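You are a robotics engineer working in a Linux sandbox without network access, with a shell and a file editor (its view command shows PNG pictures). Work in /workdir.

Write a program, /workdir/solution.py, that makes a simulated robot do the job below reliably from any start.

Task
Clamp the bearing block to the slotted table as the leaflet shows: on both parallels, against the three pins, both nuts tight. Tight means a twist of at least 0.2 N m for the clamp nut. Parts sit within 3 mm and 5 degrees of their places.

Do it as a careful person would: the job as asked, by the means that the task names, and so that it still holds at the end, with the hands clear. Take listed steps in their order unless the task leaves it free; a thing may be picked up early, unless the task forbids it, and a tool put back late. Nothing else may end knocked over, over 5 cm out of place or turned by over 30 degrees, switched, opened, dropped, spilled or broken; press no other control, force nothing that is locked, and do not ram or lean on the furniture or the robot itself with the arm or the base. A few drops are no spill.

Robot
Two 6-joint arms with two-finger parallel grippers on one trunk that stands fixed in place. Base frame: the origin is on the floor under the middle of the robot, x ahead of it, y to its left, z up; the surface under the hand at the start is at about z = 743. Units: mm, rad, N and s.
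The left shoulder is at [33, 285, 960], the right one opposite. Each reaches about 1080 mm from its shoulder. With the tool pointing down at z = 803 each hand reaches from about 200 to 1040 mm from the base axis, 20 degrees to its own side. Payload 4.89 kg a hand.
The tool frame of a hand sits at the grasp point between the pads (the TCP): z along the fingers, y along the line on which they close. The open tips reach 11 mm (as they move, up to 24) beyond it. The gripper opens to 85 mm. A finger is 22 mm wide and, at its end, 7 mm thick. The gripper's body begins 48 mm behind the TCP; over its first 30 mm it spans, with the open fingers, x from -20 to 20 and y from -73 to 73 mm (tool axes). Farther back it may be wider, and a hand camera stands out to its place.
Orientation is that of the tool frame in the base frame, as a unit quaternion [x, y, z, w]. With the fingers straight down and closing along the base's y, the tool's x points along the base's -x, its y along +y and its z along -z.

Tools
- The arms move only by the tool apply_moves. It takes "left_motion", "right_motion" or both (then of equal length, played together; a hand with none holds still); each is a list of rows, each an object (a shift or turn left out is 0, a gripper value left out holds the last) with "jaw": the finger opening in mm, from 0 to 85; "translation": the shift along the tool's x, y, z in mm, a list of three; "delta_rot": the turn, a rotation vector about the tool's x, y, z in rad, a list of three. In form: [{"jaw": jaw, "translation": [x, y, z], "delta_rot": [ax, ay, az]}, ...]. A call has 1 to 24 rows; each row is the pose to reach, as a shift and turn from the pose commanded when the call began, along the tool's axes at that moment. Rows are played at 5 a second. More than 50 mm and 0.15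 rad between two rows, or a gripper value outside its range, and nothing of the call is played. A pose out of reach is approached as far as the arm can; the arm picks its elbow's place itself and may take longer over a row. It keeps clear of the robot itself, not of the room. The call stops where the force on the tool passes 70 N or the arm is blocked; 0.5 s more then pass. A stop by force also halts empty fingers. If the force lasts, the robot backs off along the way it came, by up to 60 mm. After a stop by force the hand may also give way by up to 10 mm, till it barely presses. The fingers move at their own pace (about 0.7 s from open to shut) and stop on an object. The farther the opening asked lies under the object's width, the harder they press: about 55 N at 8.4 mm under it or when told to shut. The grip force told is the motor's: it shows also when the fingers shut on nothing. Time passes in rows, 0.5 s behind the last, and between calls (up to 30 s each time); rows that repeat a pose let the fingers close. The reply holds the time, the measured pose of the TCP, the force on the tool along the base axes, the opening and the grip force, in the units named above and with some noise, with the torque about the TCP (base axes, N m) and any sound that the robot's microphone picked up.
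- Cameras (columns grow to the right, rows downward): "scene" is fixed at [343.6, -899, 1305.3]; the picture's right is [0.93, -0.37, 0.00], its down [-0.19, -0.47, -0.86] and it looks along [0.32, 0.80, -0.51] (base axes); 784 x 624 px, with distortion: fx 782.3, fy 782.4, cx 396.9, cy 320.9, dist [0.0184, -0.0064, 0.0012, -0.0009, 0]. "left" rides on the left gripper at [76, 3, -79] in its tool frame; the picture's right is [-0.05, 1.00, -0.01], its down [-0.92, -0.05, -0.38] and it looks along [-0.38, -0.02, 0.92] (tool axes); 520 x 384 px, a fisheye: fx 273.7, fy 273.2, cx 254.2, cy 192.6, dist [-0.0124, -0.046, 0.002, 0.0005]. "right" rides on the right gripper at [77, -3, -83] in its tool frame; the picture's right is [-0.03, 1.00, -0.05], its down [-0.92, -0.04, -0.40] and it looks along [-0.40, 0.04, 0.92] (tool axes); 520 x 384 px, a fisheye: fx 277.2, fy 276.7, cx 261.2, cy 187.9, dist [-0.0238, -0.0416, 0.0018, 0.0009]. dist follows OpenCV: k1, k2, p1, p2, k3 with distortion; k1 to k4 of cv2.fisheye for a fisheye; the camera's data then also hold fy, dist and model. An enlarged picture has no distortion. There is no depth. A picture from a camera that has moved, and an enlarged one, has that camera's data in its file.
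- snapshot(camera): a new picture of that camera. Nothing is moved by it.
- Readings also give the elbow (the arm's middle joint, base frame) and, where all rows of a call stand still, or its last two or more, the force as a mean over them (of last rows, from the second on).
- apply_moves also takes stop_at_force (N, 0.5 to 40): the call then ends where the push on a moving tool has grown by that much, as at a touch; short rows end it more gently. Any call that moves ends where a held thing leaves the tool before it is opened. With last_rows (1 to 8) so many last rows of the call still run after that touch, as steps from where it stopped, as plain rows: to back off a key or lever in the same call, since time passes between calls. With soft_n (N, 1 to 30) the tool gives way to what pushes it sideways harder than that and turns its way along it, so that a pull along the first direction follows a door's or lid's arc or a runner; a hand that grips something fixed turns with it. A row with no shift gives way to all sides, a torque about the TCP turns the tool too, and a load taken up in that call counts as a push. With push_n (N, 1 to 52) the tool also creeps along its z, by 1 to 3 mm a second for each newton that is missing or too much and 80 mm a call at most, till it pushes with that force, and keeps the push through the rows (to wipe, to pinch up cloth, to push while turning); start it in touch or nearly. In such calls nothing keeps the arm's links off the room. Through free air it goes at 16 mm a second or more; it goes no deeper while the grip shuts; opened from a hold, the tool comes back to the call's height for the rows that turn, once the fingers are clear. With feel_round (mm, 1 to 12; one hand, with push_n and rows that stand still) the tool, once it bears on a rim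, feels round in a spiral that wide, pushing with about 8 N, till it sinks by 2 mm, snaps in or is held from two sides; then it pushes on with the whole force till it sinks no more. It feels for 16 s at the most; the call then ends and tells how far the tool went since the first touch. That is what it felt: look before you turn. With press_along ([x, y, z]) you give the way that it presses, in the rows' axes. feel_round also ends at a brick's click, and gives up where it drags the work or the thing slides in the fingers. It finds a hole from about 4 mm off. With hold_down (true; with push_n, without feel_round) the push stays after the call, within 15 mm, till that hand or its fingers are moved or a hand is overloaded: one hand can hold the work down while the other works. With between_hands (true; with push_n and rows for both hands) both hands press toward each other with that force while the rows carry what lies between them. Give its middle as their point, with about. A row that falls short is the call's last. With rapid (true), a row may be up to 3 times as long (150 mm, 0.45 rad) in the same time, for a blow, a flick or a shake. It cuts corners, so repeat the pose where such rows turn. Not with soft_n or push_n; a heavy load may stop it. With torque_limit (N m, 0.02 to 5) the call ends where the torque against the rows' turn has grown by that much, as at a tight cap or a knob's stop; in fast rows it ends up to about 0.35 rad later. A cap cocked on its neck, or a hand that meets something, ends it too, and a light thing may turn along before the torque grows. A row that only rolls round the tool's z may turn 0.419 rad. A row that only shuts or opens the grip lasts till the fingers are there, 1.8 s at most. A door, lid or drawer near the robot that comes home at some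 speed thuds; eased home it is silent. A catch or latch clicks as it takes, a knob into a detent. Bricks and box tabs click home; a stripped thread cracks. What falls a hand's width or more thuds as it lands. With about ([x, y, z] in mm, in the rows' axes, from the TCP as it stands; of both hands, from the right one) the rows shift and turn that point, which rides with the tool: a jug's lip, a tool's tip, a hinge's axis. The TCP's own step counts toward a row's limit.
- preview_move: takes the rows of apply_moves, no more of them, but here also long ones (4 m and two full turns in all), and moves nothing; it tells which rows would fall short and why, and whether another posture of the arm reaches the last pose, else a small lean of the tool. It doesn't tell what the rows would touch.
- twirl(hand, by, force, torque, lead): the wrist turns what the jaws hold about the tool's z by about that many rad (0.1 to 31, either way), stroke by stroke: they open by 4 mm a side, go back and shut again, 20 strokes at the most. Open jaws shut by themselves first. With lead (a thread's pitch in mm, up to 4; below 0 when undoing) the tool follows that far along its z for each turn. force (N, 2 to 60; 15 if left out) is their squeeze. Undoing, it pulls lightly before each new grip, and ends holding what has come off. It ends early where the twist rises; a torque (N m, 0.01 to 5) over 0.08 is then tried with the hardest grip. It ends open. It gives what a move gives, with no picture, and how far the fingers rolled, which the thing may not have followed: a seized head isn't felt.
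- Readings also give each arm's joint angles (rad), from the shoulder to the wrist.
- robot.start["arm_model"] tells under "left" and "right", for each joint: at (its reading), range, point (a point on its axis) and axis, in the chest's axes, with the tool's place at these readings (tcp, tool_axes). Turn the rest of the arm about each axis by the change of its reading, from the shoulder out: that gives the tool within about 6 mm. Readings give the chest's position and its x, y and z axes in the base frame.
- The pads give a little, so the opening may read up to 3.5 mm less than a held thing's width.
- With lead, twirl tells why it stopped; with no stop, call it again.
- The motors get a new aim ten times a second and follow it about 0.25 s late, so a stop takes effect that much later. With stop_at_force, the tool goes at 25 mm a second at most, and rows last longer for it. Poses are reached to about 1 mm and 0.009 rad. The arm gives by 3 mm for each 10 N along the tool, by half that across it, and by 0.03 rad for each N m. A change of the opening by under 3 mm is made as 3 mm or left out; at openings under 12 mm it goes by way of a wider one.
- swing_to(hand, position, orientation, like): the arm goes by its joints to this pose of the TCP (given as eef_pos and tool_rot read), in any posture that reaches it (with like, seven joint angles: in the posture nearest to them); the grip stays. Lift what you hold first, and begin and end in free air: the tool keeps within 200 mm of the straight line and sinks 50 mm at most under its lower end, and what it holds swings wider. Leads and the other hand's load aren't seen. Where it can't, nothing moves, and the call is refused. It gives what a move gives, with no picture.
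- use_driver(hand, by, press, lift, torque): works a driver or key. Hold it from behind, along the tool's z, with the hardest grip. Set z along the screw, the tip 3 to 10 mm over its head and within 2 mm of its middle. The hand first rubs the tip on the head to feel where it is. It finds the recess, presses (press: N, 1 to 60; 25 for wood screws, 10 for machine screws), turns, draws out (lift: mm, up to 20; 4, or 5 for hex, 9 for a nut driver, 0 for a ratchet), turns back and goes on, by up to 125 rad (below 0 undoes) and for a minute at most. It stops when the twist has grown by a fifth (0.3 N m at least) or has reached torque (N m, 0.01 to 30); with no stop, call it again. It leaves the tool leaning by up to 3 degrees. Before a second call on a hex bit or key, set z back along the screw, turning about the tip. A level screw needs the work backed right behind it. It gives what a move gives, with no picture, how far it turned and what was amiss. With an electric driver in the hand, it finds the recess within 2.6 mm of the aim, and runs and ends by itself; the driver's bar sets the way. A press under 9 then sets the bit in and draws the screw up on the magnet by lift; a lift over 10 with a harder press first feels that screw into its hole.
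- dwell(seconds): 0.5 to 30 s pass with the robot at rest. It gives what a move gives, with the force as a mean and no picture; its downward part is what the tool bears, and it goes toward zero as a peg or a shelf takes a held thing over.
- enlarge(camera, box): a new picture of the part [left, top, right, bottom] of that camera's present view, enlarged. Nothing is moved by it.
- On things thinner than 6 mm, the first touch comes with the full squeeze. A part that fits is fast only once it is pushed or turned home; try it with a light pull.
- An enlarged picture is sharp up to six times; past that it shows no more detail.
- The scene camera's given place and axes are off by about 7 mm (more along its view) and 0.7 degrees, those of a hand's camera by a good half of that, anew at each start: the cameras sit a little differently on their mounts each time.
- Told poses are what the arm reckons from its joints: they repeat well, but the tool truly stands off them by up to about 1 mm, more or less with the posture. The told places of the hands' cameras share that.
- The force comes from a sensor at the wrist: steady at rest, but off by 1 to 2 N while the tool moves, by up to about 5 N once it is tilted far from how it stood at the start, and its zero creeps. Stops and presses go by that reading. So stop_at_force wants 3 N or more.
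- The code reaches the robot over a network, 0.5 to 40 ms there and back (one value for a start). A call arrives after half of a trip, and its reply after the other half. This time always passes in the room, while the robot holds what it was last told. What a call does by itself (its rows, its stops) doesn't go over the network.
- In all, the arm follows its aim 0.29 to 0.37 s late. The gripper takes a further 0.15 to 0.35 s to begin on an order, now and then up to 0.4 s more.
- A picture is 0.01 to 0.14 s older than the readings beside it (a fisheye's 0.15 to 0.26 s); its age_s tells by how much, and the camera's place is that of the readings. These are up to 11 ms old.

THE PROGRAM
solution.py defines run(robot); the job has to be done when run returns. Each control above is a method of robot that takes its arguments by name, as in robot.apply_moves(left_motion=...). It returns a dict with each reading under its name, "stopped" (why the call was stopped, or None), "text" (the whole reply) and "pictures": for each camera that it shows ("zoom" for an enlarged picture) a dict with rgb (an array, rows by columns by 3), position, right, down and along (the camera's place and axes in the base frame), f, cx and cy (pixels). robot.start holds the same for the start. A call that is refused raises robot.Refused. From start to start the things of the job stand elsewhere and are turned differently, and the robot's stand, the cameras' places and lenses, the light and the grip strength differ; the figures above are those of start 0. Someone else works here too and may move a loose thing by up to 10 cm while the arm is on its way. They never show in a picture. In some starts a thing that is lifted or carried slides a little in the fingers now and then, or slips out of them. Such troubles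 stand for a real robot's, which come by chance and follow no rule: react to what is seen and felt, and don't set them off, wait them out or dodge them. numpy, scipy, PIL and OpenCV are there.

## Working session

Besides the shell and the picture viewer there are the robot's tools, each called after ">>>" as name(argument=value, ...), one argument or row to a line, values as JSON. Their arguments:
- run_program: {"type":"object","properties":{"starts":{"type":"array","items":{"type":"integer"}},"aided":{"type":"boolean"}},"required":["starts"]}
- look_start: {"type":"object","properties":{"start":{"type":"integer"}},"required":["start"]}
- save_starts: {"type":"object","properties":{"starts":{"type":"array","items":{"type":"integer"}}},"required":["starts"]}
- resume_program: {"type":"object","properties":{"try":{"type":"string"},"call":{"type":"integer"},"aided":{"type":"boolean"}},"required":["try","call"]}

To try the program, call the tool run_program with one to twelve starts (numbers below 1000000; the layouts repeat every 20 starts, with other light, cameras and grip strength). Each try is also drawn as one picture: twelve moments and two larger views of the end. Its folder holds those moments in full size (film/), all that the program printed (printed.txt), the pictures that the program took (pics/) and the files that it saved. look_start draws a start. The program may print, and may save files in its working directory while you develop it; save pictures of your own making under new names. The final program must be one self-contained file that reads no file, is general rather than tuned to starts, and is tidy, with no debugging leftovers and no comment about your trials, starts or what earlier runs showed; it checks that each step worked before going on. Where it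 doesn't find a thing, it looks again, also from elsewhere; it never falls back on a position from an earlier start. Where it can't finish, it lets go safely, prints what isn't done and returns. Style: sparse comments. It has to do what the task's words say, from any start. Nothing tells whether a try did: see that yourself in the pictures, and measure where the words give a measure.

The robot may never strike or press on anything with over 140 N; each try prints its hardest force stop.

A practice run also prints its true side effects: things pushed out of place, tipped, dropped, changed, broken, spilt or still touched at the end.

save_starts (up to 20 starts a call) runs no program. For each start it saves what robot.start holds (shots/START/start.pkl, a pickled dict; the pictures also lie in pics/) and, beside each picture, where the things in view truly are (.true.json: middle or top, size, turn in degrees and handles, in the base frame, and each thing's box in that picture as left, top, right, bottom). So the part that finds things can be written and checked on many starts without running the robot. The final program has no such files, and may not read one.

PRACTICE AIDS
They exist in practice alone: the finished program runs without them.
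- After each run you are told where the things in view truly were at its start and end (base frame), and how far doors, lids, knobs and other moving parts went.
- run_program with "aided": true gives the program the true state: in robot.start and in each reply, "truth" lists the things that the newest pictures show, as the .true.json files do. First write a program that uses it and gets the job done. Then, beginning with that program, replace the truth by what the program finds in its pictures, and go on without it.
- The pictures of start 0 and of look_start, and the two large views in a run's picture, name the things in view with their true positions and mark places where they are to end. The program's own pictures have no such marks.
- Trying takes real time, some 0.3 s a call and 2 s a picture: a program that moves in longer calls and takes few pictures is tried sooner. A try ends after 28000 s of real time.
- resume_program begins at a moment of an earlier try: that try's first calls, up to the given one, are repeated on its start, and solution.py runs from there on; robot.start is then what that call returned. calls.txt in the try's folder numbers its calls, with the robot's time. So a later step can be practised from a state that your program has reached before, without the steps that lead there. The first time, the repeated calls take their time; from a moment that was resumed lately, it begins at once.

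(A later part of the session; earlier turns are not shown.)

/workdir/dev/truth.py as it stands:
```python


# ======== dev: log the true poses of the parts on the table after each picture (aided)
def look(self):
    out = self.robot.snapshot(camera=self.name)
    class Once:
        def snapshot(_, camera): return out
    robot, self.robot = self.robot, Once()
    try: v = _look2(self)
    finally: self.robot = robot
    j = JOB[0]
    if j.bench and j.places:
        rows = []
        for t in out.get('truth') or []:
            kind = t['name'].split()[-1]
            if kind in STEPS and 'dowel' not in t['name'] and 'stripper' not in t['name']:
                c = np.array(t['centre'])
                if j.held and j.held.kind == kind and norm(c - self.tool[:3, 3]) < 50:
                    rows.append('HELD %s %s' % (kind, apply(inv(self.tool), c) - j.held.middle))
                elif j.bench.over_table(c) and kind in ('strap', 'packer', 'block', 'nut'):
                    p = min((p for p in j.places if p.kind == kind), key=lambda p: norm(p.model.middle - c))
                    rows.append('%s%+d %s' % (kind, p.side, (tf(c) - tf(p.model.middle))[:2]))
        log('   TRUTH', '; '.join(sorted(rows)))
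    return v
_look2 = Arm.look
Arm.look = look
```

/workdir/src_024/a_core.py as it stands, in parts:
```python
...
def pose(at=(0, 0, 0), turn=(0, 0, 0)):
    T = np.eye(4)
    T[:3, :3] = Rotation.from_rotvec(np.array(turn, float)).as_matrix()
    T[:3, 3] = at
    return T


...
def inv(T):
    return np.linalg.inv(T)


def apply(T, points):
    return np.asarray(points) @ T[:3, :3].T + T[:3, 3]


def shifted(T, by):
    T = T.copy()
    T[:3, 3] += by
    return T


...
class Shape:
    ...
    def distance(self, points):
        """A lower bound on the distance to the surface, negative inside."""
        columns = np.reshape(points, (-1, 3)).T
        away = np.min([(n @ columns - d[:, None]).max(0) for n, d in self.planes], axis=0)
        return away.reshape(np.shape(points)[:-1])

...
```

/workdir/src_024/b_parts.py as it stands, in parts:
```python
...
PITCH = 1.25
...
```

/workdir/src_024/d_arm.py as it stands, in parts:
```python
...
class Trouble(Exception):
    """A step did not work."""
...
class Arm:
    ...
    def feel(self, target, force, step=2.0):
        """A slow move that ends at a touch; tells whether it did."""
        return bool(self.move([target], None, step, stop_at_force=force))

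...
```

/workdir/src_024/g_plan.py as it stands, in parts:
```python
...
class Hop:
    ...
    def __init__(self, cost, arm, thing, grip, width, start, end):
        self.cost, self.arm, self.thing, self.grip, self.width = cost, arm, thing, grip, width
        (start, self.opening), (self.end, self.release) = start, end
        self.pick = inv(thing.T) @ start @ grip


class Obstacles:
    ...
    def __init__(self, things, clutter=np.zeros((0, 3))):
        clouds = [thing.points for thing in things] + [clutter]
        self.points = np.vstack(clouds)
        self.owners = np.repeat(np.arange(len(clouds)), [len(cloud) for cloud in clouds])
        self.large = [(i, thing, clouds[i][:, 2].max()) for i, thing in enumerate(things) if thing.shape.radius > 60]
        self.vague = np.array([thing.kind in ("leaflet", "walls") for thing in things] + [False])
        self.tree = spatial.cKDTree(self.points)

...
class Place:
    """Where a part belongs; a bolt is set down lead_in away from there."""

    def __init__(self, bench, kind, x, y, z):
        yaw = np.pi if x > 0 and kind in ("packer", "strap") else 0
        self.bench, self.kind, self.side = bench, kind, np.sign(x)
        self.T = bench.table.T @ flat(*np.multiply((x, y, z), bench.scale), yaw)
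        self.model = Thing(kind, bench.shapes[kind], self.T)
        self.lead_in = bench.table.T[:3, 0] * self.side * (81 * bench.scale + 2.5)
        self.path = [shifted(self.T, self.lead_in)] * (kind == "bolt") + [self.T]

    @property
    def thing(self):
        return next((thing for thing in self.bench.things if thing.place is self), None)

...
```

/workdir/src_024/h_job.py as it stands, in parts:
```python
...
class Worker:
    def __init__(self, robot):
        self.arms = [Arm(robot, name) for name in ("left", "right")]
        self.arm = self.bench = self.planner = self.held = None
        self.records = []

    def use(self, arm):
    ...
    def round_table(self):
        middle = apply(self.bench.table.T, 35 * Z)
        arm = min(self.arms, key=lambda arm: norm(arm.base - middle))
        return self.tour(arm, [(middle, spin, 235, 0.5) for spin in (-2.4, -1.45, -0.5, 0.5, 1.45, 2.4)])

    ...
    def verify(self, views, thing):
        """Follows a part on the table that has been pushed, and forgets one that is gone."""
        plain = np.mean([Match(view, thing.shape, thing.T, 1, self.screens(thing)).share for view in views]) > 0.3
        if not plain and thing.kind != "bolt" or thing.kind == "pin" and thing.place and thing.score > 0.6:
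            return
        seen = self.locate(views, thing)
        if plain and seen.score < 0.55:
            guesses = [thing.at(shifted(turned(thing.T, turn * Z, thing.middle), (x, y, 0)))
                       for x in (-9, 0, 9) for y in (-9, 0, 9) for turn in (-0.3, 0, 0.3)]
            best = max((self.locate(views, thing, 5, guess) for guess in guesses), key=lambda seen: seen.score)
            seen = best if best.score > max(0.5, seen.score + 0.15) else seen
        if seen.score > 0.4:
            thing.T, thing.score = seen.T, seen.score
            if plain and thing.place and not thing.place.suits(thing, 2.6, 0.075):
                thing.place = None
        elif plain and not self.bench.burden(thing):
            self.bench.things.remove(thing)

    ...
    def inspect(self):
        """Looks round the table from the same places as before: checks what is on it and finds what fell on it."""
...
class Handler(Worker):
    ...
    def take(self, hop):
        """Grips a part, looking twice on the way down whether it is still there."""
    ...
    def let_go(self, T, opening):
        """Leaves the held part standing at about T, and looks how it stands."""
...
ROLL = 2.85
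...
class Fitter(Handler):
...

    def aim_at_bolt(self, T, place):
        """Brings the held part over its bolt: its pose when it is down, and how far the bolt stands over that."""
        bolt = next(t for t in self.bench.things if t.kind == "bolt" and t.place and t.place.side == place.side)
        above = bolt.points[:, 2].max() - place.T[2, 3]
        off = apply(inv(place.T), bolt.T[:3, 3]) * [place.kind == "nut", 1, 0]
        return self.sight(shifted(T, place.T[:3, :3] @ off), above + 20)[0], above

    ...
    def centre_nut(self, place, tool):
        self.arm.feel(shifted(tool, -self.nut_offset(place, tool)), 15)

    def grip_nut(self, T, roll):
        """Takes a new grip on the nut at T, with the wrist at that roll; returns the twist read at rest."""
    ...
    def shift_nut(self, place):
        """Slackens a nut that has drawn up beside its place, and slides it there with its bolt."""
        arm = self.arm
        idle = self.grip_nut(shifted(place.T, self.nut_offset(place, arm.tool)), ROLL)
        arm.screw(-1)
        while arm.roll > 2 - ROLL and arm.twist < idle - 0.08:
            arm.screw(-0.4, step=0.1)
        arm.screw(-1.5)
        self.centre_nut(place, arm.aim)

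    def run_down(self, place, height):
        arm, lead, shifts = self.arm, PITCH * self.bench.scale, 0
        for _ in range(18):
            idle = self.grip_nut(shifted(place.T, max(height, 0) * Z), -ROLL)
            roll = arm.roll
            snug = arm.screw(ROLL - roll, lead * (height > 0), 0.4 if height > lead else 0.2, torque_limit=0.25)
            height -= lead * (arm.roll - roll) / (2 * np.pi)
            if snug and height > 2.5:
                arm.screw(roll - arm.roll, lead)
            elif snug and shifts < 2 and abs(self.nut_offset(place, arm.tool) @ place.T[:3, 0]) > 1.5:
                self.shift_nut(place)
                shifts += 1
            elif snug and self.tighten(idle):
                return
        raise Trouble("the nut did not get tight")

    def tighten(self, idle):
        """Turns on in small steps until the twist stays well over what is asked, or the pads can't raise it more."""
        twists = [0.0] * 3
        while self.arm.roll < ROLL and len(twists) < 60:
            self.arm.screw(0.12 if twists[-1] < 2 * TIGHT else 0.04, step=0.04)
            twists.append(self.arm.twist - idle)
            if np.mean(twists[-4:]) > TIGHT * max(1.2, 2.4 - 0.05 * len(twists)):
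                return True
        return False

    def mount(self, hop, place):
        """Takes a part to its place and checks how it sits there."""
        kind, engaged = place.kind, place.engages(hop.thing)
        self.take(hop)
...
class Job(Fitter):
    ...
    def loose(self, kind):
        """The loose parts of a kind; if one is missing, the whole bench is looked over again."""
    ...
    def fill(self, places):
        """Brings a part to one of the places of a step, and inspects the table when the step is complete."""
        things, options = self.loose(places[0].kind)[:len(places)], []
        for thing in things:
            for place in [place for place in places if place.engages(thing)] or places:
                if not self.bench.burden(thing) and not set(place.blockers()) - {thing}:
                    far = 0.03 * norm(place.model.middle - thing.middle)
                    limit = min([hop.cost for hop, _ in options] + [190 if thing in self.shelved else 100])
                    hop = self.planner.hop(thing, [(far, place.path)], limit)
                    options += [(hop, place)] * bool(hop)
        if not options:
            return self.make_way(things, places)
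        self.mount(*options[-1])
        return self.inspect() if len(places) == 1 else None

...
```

```bash
cd /workdir && timeout 60 python3 - <<'E'
def edit(p,pairs):
    s=open(p).read()
    for a,b in pairs:
        assert s.count(a)==1,a
        s=s.replace(a,b)
    open(p,'w').write(s)
edit('src/g_plan.py',[
('''    """Where a part belongs; a bolt is set down lead_in away from there."""''',
 '''    """Where a part belongs. A bolt is set down lead_in away from there; a strap may get a few nudges."""'''),
('''        self.path = [shifted(self.T, self.lead_in)] * (kind == "bolt") + [self.T]
''','''        self.path = [shifted(self.T, self.lead_in)] * (kind == "bolt") + [self.T]
        self.nudges = 3 if kind == "strap" else 0
''')])
edit('src/h_job.py',[
("        self.records = []\n","        self.places, self.shelved, self.records = [], [], []\n"),
('''    def __init__(self, robot):
        super().__init__(robot)
        self.places, self.shelved = [], []

''',''),
("not thing.place.suits(thing, 2.6, 0.075):","not thing.place.suits(thing, 2.2 if thing.place.nudges else 2.6, 0.075):"),
('''    def aim_at_bolt(self, T, place):''','''    def beside(self, place, kind):
        """The place for that kind of part in the same clamp."""
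        return next(other for other in self.places if other.kind == kind and other.side == place.side)

    def aim_at_bolt(self, T, place):'''),
('''next(t for t in self.bench.things if t.kind == "bolt" and t.place and t.place.side == place.side)''','''self.beside(place, "bolt").thing'''),
('''        """Slackens a nut that has drawn up beside its place, and slides it there with its bolt."""''',
 '''        """Slackens a nut whose clamp has crept, and slides it to its place with its bolt; then the strap."""'''),
('''        self.centre_nut(place, arm.aim)

    def run_down(self, place, height):
        arm, lead, shifts = self.arm, PITCH * self.bench.scale, 0
        for _ in range(18):
            idle = self.grip_nut(shifted(place.T, max(height, 0) * Z), -ROLL)
            roll = arm.roll
''','''        self.centre_nut(place, arm.aim)
        if self.beside(place, "strap").nudges:
            nut = self.let_go(place.T, self.width + 16)
            self.nudge_strap(self.beside(place, "strap"))
            self.take(self.hop_in_place(nut))

    def nudge_strap(self, place):
        """Slides a strap back under its slack nut, and a little farther, as the nut will drag it again."""
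        place.nudges -= 1
        strap = min((t for t in self.bench.things if t.kind == "strap"), key=lambda t: t.distance(place.model.middle))
        self.verify(self.round_table(), strap)
        strap.place, off = place, apply(inv(place.T), strap.middle)[0]
        hop = abs(off) > 0.7 and self.planner.hop(strap, [(0, [place.T @ pose(-0.7 * np.sign(off) * X)])], 200)
        if hop:
            move = inv(strap.T @ hop.pick) @ hop.end @ hop.grip
            self.take(hop)
            self.arm.feel(self.arm.aim @ move, 16)
            self.let_go(hop.end, hop.release).place = place

    def hop_in_place(self, nut):
        hop = self.planner.hop(nut, [(0, [nut.T])], 200)
        if not hop:
            raise Trouble("no way to grip the nut on its bolt was found")
        return hop

    def run_down(self, place, height):
        lead, shifts = PITCH * self.bench.scale, 0
        for _ in range(18):
            idle = self.grip_nut(shifted(place.T, max(height, 0) * Z), -ROLL)
            arm, roll = self.arm, self.arm.roll
'''),
('''        things, options = self.loose(places[0].kind)[:len(places)], []
''','''        nut = places[0].nudges and self.beside(places[0], "nut").thing
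        if nut:
            self.mount(self.hop_in_place(nut), nut.place)
            return self.inspect()
        things, options = self.loose(places[0].kind)[:len(places)], []
'''),
])
E
cat dev/truth.py > dev/creep.py; cat >> dev/creep.py <<'E'


# ======== dev: practise the strap repair. Straps are set off on purpose; the left nut is slackened at its first snug.
_set_strap = Job.set_strap
def set_strap(self, T, place):
    sign = 1 if self.bench.scale * 1000 % 2 < 1 else -1
    _set_strap(self, shifted(T, place.T[:3, 0] * (2.9 if place.side > 0 else 1.3 * sign)), place)
Job.set_strap = set_strap
_suits = Place.suits
SEEN = []
def suits(self, thing, shift, turn):
    if all(p.thing for p in JOB[0].places[-2:]): SEEN.append(1)
    return _suits(self, thing, shift + 3 * (self.kind == 'strap' and not SEEN), turn)
Place.suits = suits
_no = Job.nut_offset
def nut_offset(self, place, tool):
    force = sys._getframe(1).f_code.co_name == 'run_down' and place.side < 0 and self.beside(place, 'strap').nudges == 3
    return _no(self, place, tool) + 9 * force * place.T[:3, 0]
Job.nut_offset = nut_offset
E
sh mk.sh dev/creep.py; awk 'length>120' src/*.py
```

```text
(no output)
```

>>> run_program(
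  starts=[83,67,68,78],
  aided=true,
)

```text
start 83: the program ran to its end; ended at 1166 s after 610 calls; force stops 0; side effects: none; picture: runs/032_start83/film.png
truly, at the start (base frame, mm): bearing block middle [794.0, -234.0, 741.0], turned 18.0 degrees; stop pin middle [636.0, 373.0, 751.0], turned -134.0 degrees; stop pin middle [648.0, 302.0, 751.0], turned -103.0 degrees; stop pin middle [693.0, 261.0, 751.0], turned 79.0 degrees; tee bolt middle [566.0, 264.0, 764.0], turned -106.0 degrees; ground parallel middle [827.0, 242.0, 738.0], turned -99.0 degrees; stepped packer middle [837.0, 333.0, 752.0], turned 19.0 degrees; slotted strap middle [544.0, 120.0, 737.0], turned 84.0 degrees; tee bolt middle [757.0, -182.0, 764.0], turned -95.0 degrees; ground parallel middle [588.0, 5.0, 738.0], turned 63.0 degrees; stepped packer middle [572.0, -78.0, 752.0], turned -109.0 degrees; slotted strap middle [618.0, -219.0, 737.0], turned 31.0 degrees; clamp nut middle [634.0, 433.0, 738.0], turned 18.0 degrees; clamp nut middle [723.0, -208.0, 738.0], turned 178.0 degrees; dowel block middle [744.0, 313.0, 742.0], turned -48.0 degrees; die spring middle [715.0, -409.0, 757.0], turned -109.0 degrees
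truly, at the end (base frame, mm): bearing block middle [689.0, 78.0, 781.0], turned 96.0 degrees; stop pin middle [721.0, 54.0, 764.0], turned -132.0 degrees; stop pin middle [715.0, 107.0, 764.0], turned -127.0 degrees; stepped packer middle [678.0, 176.0, 779.0], turned 96.0 degrees; slotted strap middle [681.0, 145.0, 796.0], turned 95.0 degrees; tee bolt middle [695.0, 14.0, 777.0], turned -87.0 degrees; ground parallel middle [674.0, 76.0, 764.0], turned 96.0 degrees; stepped packer middle [700.0, -23.0, 779.0], turned -84.0 degrees; slotted strap middle [696.0, 10.0, 796.0], turned -85.0 degrees; clamp nut middle [681.0, 138.0, 808.0], turned 116.0 degrees; clamp nut middle [695.0, 14.0, 809.0], turned 7.0 degrees
calls 610 pics 180 real 1253

start 67: the program ran to its end; ended at 1758 s after 918 calls; force stops 0; side effects: none; picture: runs/032_start67/film.png
truly, at the start (base frame, mm): bearing block middle [931.0, -107.0, 745.0], turned 87.0 degrees; stop pin middle [749.0, 616.0, 757.0], turned -5.0 degrees; stop pin middle [882.0, 457.0, 757.0], turned 127.0 degrees; stop pin middle [769.0, 400.0, 757.0], turned 116.0 degrees; tee bolt middle [674.0, 472.0, 771.0], turned -72.0 degrees; ground parallel middle [611.0, 269.0, 742.0], turned -126.0 degrees; stepped packer middle [885.0, 522.0, 758.0], turned -84.0 degrees; slotted strap middle [631.0, 124.0, 741.0], turned -90.0 degrees; tee bolt middle [707.0, 14.0, 771.0], turned -79.0 degrees; ground parallel middle [549.0, 388.0, 742.0], turned 75.0 degrees; stepped packer middle [832.0, -188.0, 758.0], turned -149.0 degrees; slotted strap middle [917.0, 1.0, 741.0], turned -162.0 degrees; clamp nut middle [657.0, 552.0, 742.0], turned -27.0 degrees; clamp nut middle [997.0, -129.0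, 742.0], turned -110.0 degrees; die spring middle [853.0, -294.0, 760.0], turned -125.0 degrees
truly, at the end (base frame, mm): bearing block middle [778.0, 206.0, 790.0], turned 103.0 degrees; stop pin middle [803.0, 242.0, 771.0], turned -26.0 degrees; stop pin middle [816.0, 185.0, 771.0], turned 126.0 degrees; tee bolt middle [762.0, 272.0, 785.0], turned -81.0 degrees; ground parallel middle [760.0, 203.0, 772.0], turned 102.0 degrees; stepped packer middle [751.0, 315.0, 788.0], turned 102.0 degrees; slotted strap middle [793.0, 135.0, 807.0], turned -77.0 degrees; tee bolt middle [792.0, 138.0, 785.0], turned -79.0 degrees; ground parallel middle [793.0, 210.0, 772.0], turned -77.0 degrees; stepped packer middle [801.0, 97.0, 788.0], turned -76.0 degrees; slotted strap middle [761.0, 278.0, 807.0], turned 103.0 degrees; clamp nut middle [762.0, 272.0, 820.0], turned -152.0 degrees; clamp nut middle [792.0, 138.0, 820.0], turned 165.0 degrees
Not finished: no part could be brought to its place. Not in place: strap.
calls 918 pics 292 real 1873

start 68: the program ran to its end; ended at 1820 s after 935 calls; force stops 0; side effects: none; picture: runs/032_start68/film.png
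truly, at the start (base frame, mm): bearing block middle [904.0, -217.0, 748.0], turned -85.0 degrees; stop pin middle [655.0, 182.0, 758.0], turned 142.0 degrees; stop pin middle [730.0, 146.0, 758.0], turned 70.0 degrees; stop pin middle [918.0, 113.0, 758.0], turned -87.0 degrees; tee bolt middle [747.0, 222.0, 771.0], turned -90.0 degrees; ground parallel middle [599.0, 50.0, 745.0], turned 170.0 degrees; stepped packer middle [729.0, 418.0, 759.0], turned -110.0 degrees; slotted strap middle [634.0, 117.0, 744.0], turned -26.0 degrees; tee bolt middle [690.0, -255.0, 771.0], turned -65.0 degrees; ground parallel middle [1034.0, -257.0, 745.0], turned -52.0 degrees; stepped packer middle [688.0, -362.0, 759.0], turned 99.0 degrees; slotted strap middle [618.0, -204.0, 744.0], turned 172.0 degrees; clamp nut middle [630.0, 246.0, 745.0], turned 148.0 degrees; clamp nut middle [661.0, -467.0, 745.0], turned 132.0 degrees; dowel block middle [903.0, 226.0, 749.0], turned -63.0 degrees
truly, at the end (base frame, mm): bearing block middle [778.0, -49.0, 788.0], turned 91.0 degrees; stop pin middle [807.0, -22.0, 771.0], turned 115.0 degrees; stop pin middle [808.0, -76.0, 771.0], turned -66.0 degrees; tee bolt middle [775.0, 12.0, 784.0], turned -90.0 degrees; ground parallel middle [762.0, -51.0, 772.0], turned 91.0 degrees; stepped packer middle [774.0, 52.0, 786.0], turned 92.0 degrees; slotted strap middle [775.0, 17.0, 804.0], turned 91.0 degrees; tee bolt middle [779.0, -111.0, 784.0], turned 88.0 degrees; ground parallel middle [793.0, -49.0, 772.0], turned -89.0 degrees; stepped packer middle [780.0, -151.0, 786.0], turned -88.0 degrees; slotted strap middle [778.0, -116.0, 804.0], turned -87.0 degrees; clamp nut middle [775.0, 12.0, 816.0], turned -131.0 degrees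; clamp nut middle [779.0, -111.0, 816.0], turned -41.0 degrees
Not finished: no part could be brought to its place. Not in place: strap.
calls 935 pics 297 real 1931

start 78: the program ran to its end; ended at 2033 s after 1064 calls; force stops 0; side effects: none; picture: runs/032_start78/film.png
truly, at the start (base frame, mm): bearing block middle [754.0, -540.0, 746.0], turned -116.0 degrees; stop pin middle [1027.0, 83.0, 758.0], turned 130.0 degrees; stop pin middle [947.0, -36.0, 758.0], turned 69.0 degrees; stop pin middle [818.0, 39.0, 758.0], turned -115.0 degrees; tee bolt middle [696.0, 52.0, 772.0], turned -78.0 degrees; ground parallel middle [611.0, -36.0, 743.0], turned -168.0 degrees; stepped packer middle [685.0, 104.0, 759.0], turned 115.0 degrees; slotted strap middle [586.0, 20.0, 742.0], turned -137.0 degrees; tee bolt middle [774.0, -420.0, 772.0], turned -88.0 degrees; ground parallel middle [617.0, -133.0, 743.0], turned 16.0 degrees; stepped packer middle [599.0, -323.0, 759.0], turned 46.0 degrees; slotted strap middle [599.0, -470.0, 742.0], turned -14.0 degrees; clamp nut middle [816.0, 240.0, 743.0], turned 139.0 degrees; clamp nut middle [638.0, -615.0, 743.0], turned -6.0 degrees; die spring middle [609.0, -676.0, 761.0], turned -147.0 degrees; guide pillar middle [686.0, -718.0, 792.0], turned -50.0 degrees
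truly, at the end (base frame, mm): bearing block middle [745.0, -173.0, 790.0], turned -102.0 degrees; stop pin middle [783.0, -151.0, 771.0], turned 71.0 degrees; tee bolt middle [759.0, -106.0, 786.0], turned -105.0 degrees; ground parallel middle [761.0, -176.0, 773.0], turned -102.0 degrees; stepped packer middle [768.0, -65.0, 788.0], turned 78.0 degrees; slotted strap middle [761.0, -98.0, 807.0], turned 80.0 degrees; tee bolt middle [731.0, -238.0, 786.0], turned 75.0 degrees; ground parallel middle [729.0, -170.0, 773.0], turned 78.0 degrees; stepped packer middle [723.0, -280.0, 788.0], turned -102.0 degrees; slotted strap middle [730.0, -243.0, 807.0], turned -102.0 degrees; clamp nut middle [759.0, -106.0, 821.0], turned -62.0 degrees; clamp nut middle [731.0, -238.0, 821.0], turned -162.0 degrees
Not finished: no part could be brought to its place. Not in place: strap.
calls 1064 pics 326 real 2289
```

```bash
cd /workdir && ls && ls runs | tail -20 && timeout 60 python3 dev/rep.py 032 | head -150
```

```text
__pycache__
dev
mk.sh
pics
runs
shots
solution.py
src
src_011
src_013
src_020
src_023
src_024
start0
v
025_start79
025_start80
025_start81
025_start82
026_start83
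026_start84
026_start85
026_start86
027_start87
027_start88
027_start96
027_start98
028_start83
029_start83
030_start83
031_start83
032_start67
032_start68
032_start78
032_start83
032_start67 seen 14 max nut1.9/0.0° str72.6/0.1° str1.8/-0.1° pac1.3/-0.1° bol2.3/0.0° low bol0.48 bol0.50 twist 0.41 0.46 0.55 0.80
   282:the block is no longer where it was
   DETECT e4 3s b.. -33 23] up1.00 0.85; nut [375 142 7] up1.00 0.95 missing []
   514:HOLD nut [-0.0 0.0 3.2] [0.0 0.0 0.0] s0.90
   633:aside nut right cost 69 [375.5 142.3 7.4] -> [70.0 -158.0 0.0] lean 23/23
   746:VERIFY strap [-2.6 -0.1] -0.1 v50% s0.79 OFF
   860:VERIFY strap [-2.6 0.1] -0.2 v51% s0.79 OFF
   973:the nut sits off its place
   1014:VERIFY strap [-3.4 0.2] -0.2 v58% s0.79 OFF
   1076:VERIFY strap [-3.5 0.3] -0.1 v60% s0.80 OFF
   1089:no way to grip the strap was found
   DETECT e18 1s missing []
   1134:no way to grip the strap was found
032_start68 seen 14 max str1.4/-1.3° str65.9/1.4° blo1.5/-0.2° pac1.4/0.5° bol1.9/0.0° low  twist 0.61 0.40 0.87 0.44 0.85
   115:pin the left tool went since the first touch: [-0.4, 0.5, 0.0]
   236:aside parallel right cost 134 [214.0 250.7 6.7] -> [-4.0 -162.0 13.4] lean 30/30
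   728:VERIFY strap [-2.6 -0.5] 0.9 v50% s0.70 OFF
   844:VERIFY strap [-2.7 -0.7] 1.2 v51% s0.71 OFF
   958:VERIFY strap [-3.1 -0.6] 1.6 v51% s0.72 OFF
   1073:VERIFY strap [-3.2 -0.7] 1.5 v51% s0.72 OFF
   1085:no way to grip the strap was found
   DETECT e17 1s missing []
   1130:no way to grip the strap was found
   DETECT e20 1s missing []
   1175:no way to grip the strap was found
   DETECT e23 1s missing []
032_start78 seen 14 max str71.5/0.6° low bol0.43 bol0.45 twist 0.32 0.31 0.28 0.35 0.41
   SLIP pin #89 [-81.0 21.9 153.8]
   DETECT e1 2s p..95 36] up1.00 0.69; pin [-176 169 22] up1.00 0.84 missing []
   135:pin the left tool went since the first touch: [-0.1, 0.1, -3.1]
   142:aside pin right cost 140 [-215.8 22.2 6.2] -> [76.0 -176.0 -0.4] lean 45/45
   159:HOLD pin [0.4 -0.0 0.5] [-0.0 -0.0 -0.0] s0.98
   SLIP strap #373 [41.9 -152.1 132.7]
   481:strap heard: thud
   DETECT e8 3s strap [4 -187 13] up0.00 0.78 missing []
   524:aside strap left cost 121 [4.5 -187.3 12.5] -> [-171.7 -158.0 39.7] lean 45/45
   852:VERIFY strap [-3.7 0.3] 0.4 v51% s0.79 OFF
   977:VERIFY strap [-3.7 0.1] 0.4 v51% s0.79 OFF
   1098:VERIFY strap [-3.6 0.1] 0.5 v51% s0.80 OFF
032_start83 seen 14 max nut1.6/0.0° str1.9/-0.4° bol2.1/0.0° low bol0.42 twist 0.47 0.48 0.68
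   421:strap the left tool went since the first touch: [0.9, -1.2, -8.8]
   681:VERIFY strap [-2.6 -0.3] -0.3 v50% s0.71 OFF
```

```bash
cd /workdir && diff -r src_024 src; cat dev/creep.py; cat mk.sh; wc -l src/*
```

```text
diff -r src_024/g_plan.py src/g_plan.py
274c274
<     """Where a part belongs; a bolt is set down lead_in away from there."""
---
>     """Where a part belongs. A bolt is set down lead_in away from there; a strap may get a few nudges."""
282a283
>         self.nudges = 3 if kind == "strap" else 0
diff -r src_024/h_job.py src/h_job.py
9c9
<         self.records = []
---
>         self.places, self.shelved, self.records = [], [], []
133c133
<             if plain and thing.place and not thing.place.suits(thing, 2.6, 0.075):
---
>             if plain and thing.place and not thing.place.suits(thing, 2.2 if thing.place.nudges else 2.6, 0.075):
352a353,356
>     def beside(self, place, kind):
>         """The place for that kind of part in the same clamp."""
>         return next(other for other in self.places if other.kind == kind and other.side == place.side)
> 
355c359
<         bolt = next(t for t in self.bench.things if t.kind == "bolt" and t.place and t.place.side == place.side)
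---
>         bolt = self.beside(place, "bolt").thing
394c398
<         """Slackens a nut that has drawn up beside its place, and slides it there with its bolt."""
---
>         """Slackens a nut whose clamp has crept, and slides it to its place with its bolt; then the strap."""
401a406,428
>         if self.beside(place, "strap").nudges:
>             nut = self.let_go(place.T, self.width + 16)
>             self.nudge_strap(self.beside(place, "strap"))
>             self.take(self.hop_in_place(nut))
> 
>     def nudge_strap(self, place):
>         """Slides a strap back under its slack nut, and a little farther, as the nut will drag it again."""
>         place.nudges -= 1
>         strap = min((t for t in self.bench.things if t.kind == "strap"), key=lambda t: t.distance(place.model.middle))
>         self.verify(self.round_table(), strap)
>         strap.place, off = place, apply(inv(place.T), strap.middle)[0]
>         hop = abs(off) > 0.7 and self.planner.hop(strap, [(0, [place.T @ pose(-0.7 * np.sign(off) * X)])], 200)
>         if hop:
>             move = inv(strap.T @ hop.pick) @ hop.end @ hop.grip
>             self.take(hop)
>             self.arm.feel(self.arm.aim @ move, 16)
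>             self.let_go(hop.end, hop.release).place = place
> 
>     def hop_in_place(self, nut):
>         hop = self.planner.hop(nut, [(0, [nut.T])], 200)
>         if not hop:
>             raise Trouble("no way to grip the nut on its bolt was found")
>         return hop
404c431
<         arm, lead, shifts = self.arm, PITCH * self.bench.scale, 0
---
>         lead, shifts = PITCH * self.bench.scale, 0
407c434
<             roll = arm.roll
---
>             arm, roll = self.arm, self.arm.roll
458,461d484
<     def __init__(self, robot):
<         super().__init__(robot)
<         self.places, self.shelved = [], []
< 
502a526,529
>         nut = places[0].nudges and self.beside(places[0], "nut").thing
>         if nut:
>             self.mount(self.hop_in_place(nut), nut.place)
>             return self.inspect()


# ======== dev: log the true poses of the parts on the table after each picture (aided)
def look(self):
    out = self.robot.snapshot(camera=self.name)
    class Once:
        def snapshot(_, camera): return out
    robot, self.robot = self.robot, Once()
    try: v = _look2(self)
    finally: self.robot = robot
    j = JOB[0]
    if j.bench and j.places:
        rows = []
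        for t in out.get('truth') or []:
            kind = t['name'].split()[-1]
            if kind in STEPS and 'dowel' not in t['name'] and 'stripper' not in t['name']:
                c = np.array(t['centre'])
                if j.held and j.held.kind == kind and norm(c - self.tool[:3, 3]) < 50:
                    rows.append('HELD %s %s' % (kind, apply(inv(self.tool), c) - j.held.middle))
                elif j.bench.over_table(c) and kind in ('strap', 'packer', 'block', 'nut'):
                    p = min((p for p in j.places if p.kind == kind), key=lambda p: norm(p.model.middle - c))
                    rows.append('%s%+d %s' % (kind, p.side, (tf(c) - tf(p.model.middle))[:2]))
        log('   TRUTH', '; '.join(sorted(rows)))
    return v
_look2 = Arm.look
Arm.look = look


# ======== dev: practise the strap repair. Straps are set off on purpose; the left nut is slackened at its first snug.
_set_strap = Job.set_strap
def set_strap(self, T, place):
    sign = 1 if self.bench.scale * 1000 % 2 < 1 else -1
    _set_strap(self, shifted(T, place.T[:3, 0] * (2.9 if place.side > 0 else 1.3 * sign)), place)
Job.set_strap = set_strap
_suits = Place.suits
SEEN = []
def suits(self, thing, shift, turn):
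    if all(p.thing for p in JOB[0].places[-2:]): SEEN.append(1)
    return _suits(self, thing, shift + 3 * (self.kind == 'strap' and not SEEN), turn)
Place.suits = suits
_no = Job.nut_offset
def nut_offset(self, place, tool):
    force = sys._getframe(1).f_code.co_name == 'run_down' and place.side < 0 and self.beside(place, 'strap').nudges == 3
    return _no(self, place, tool) + 9 * force * place.T[:3, 0]
Job.nut_offset = nut_offset
#!/bin/sh
cd /workdir; cat src/*.py > solution.py; [ "$1" = final ] || cat dev/log.py $1 >> solution.py; python3 -m py_compile solution.py
  150 src/a_core.py
  160 src/b_parts.py
  195 src/c_view.py
  168 src/d_arm.py
   77 src/e_find.py
  224 src/f_detect.py
  114 src/f_hull.py
  307 src/g_plan.py
  598 src/h_job.py
 1993 total
```

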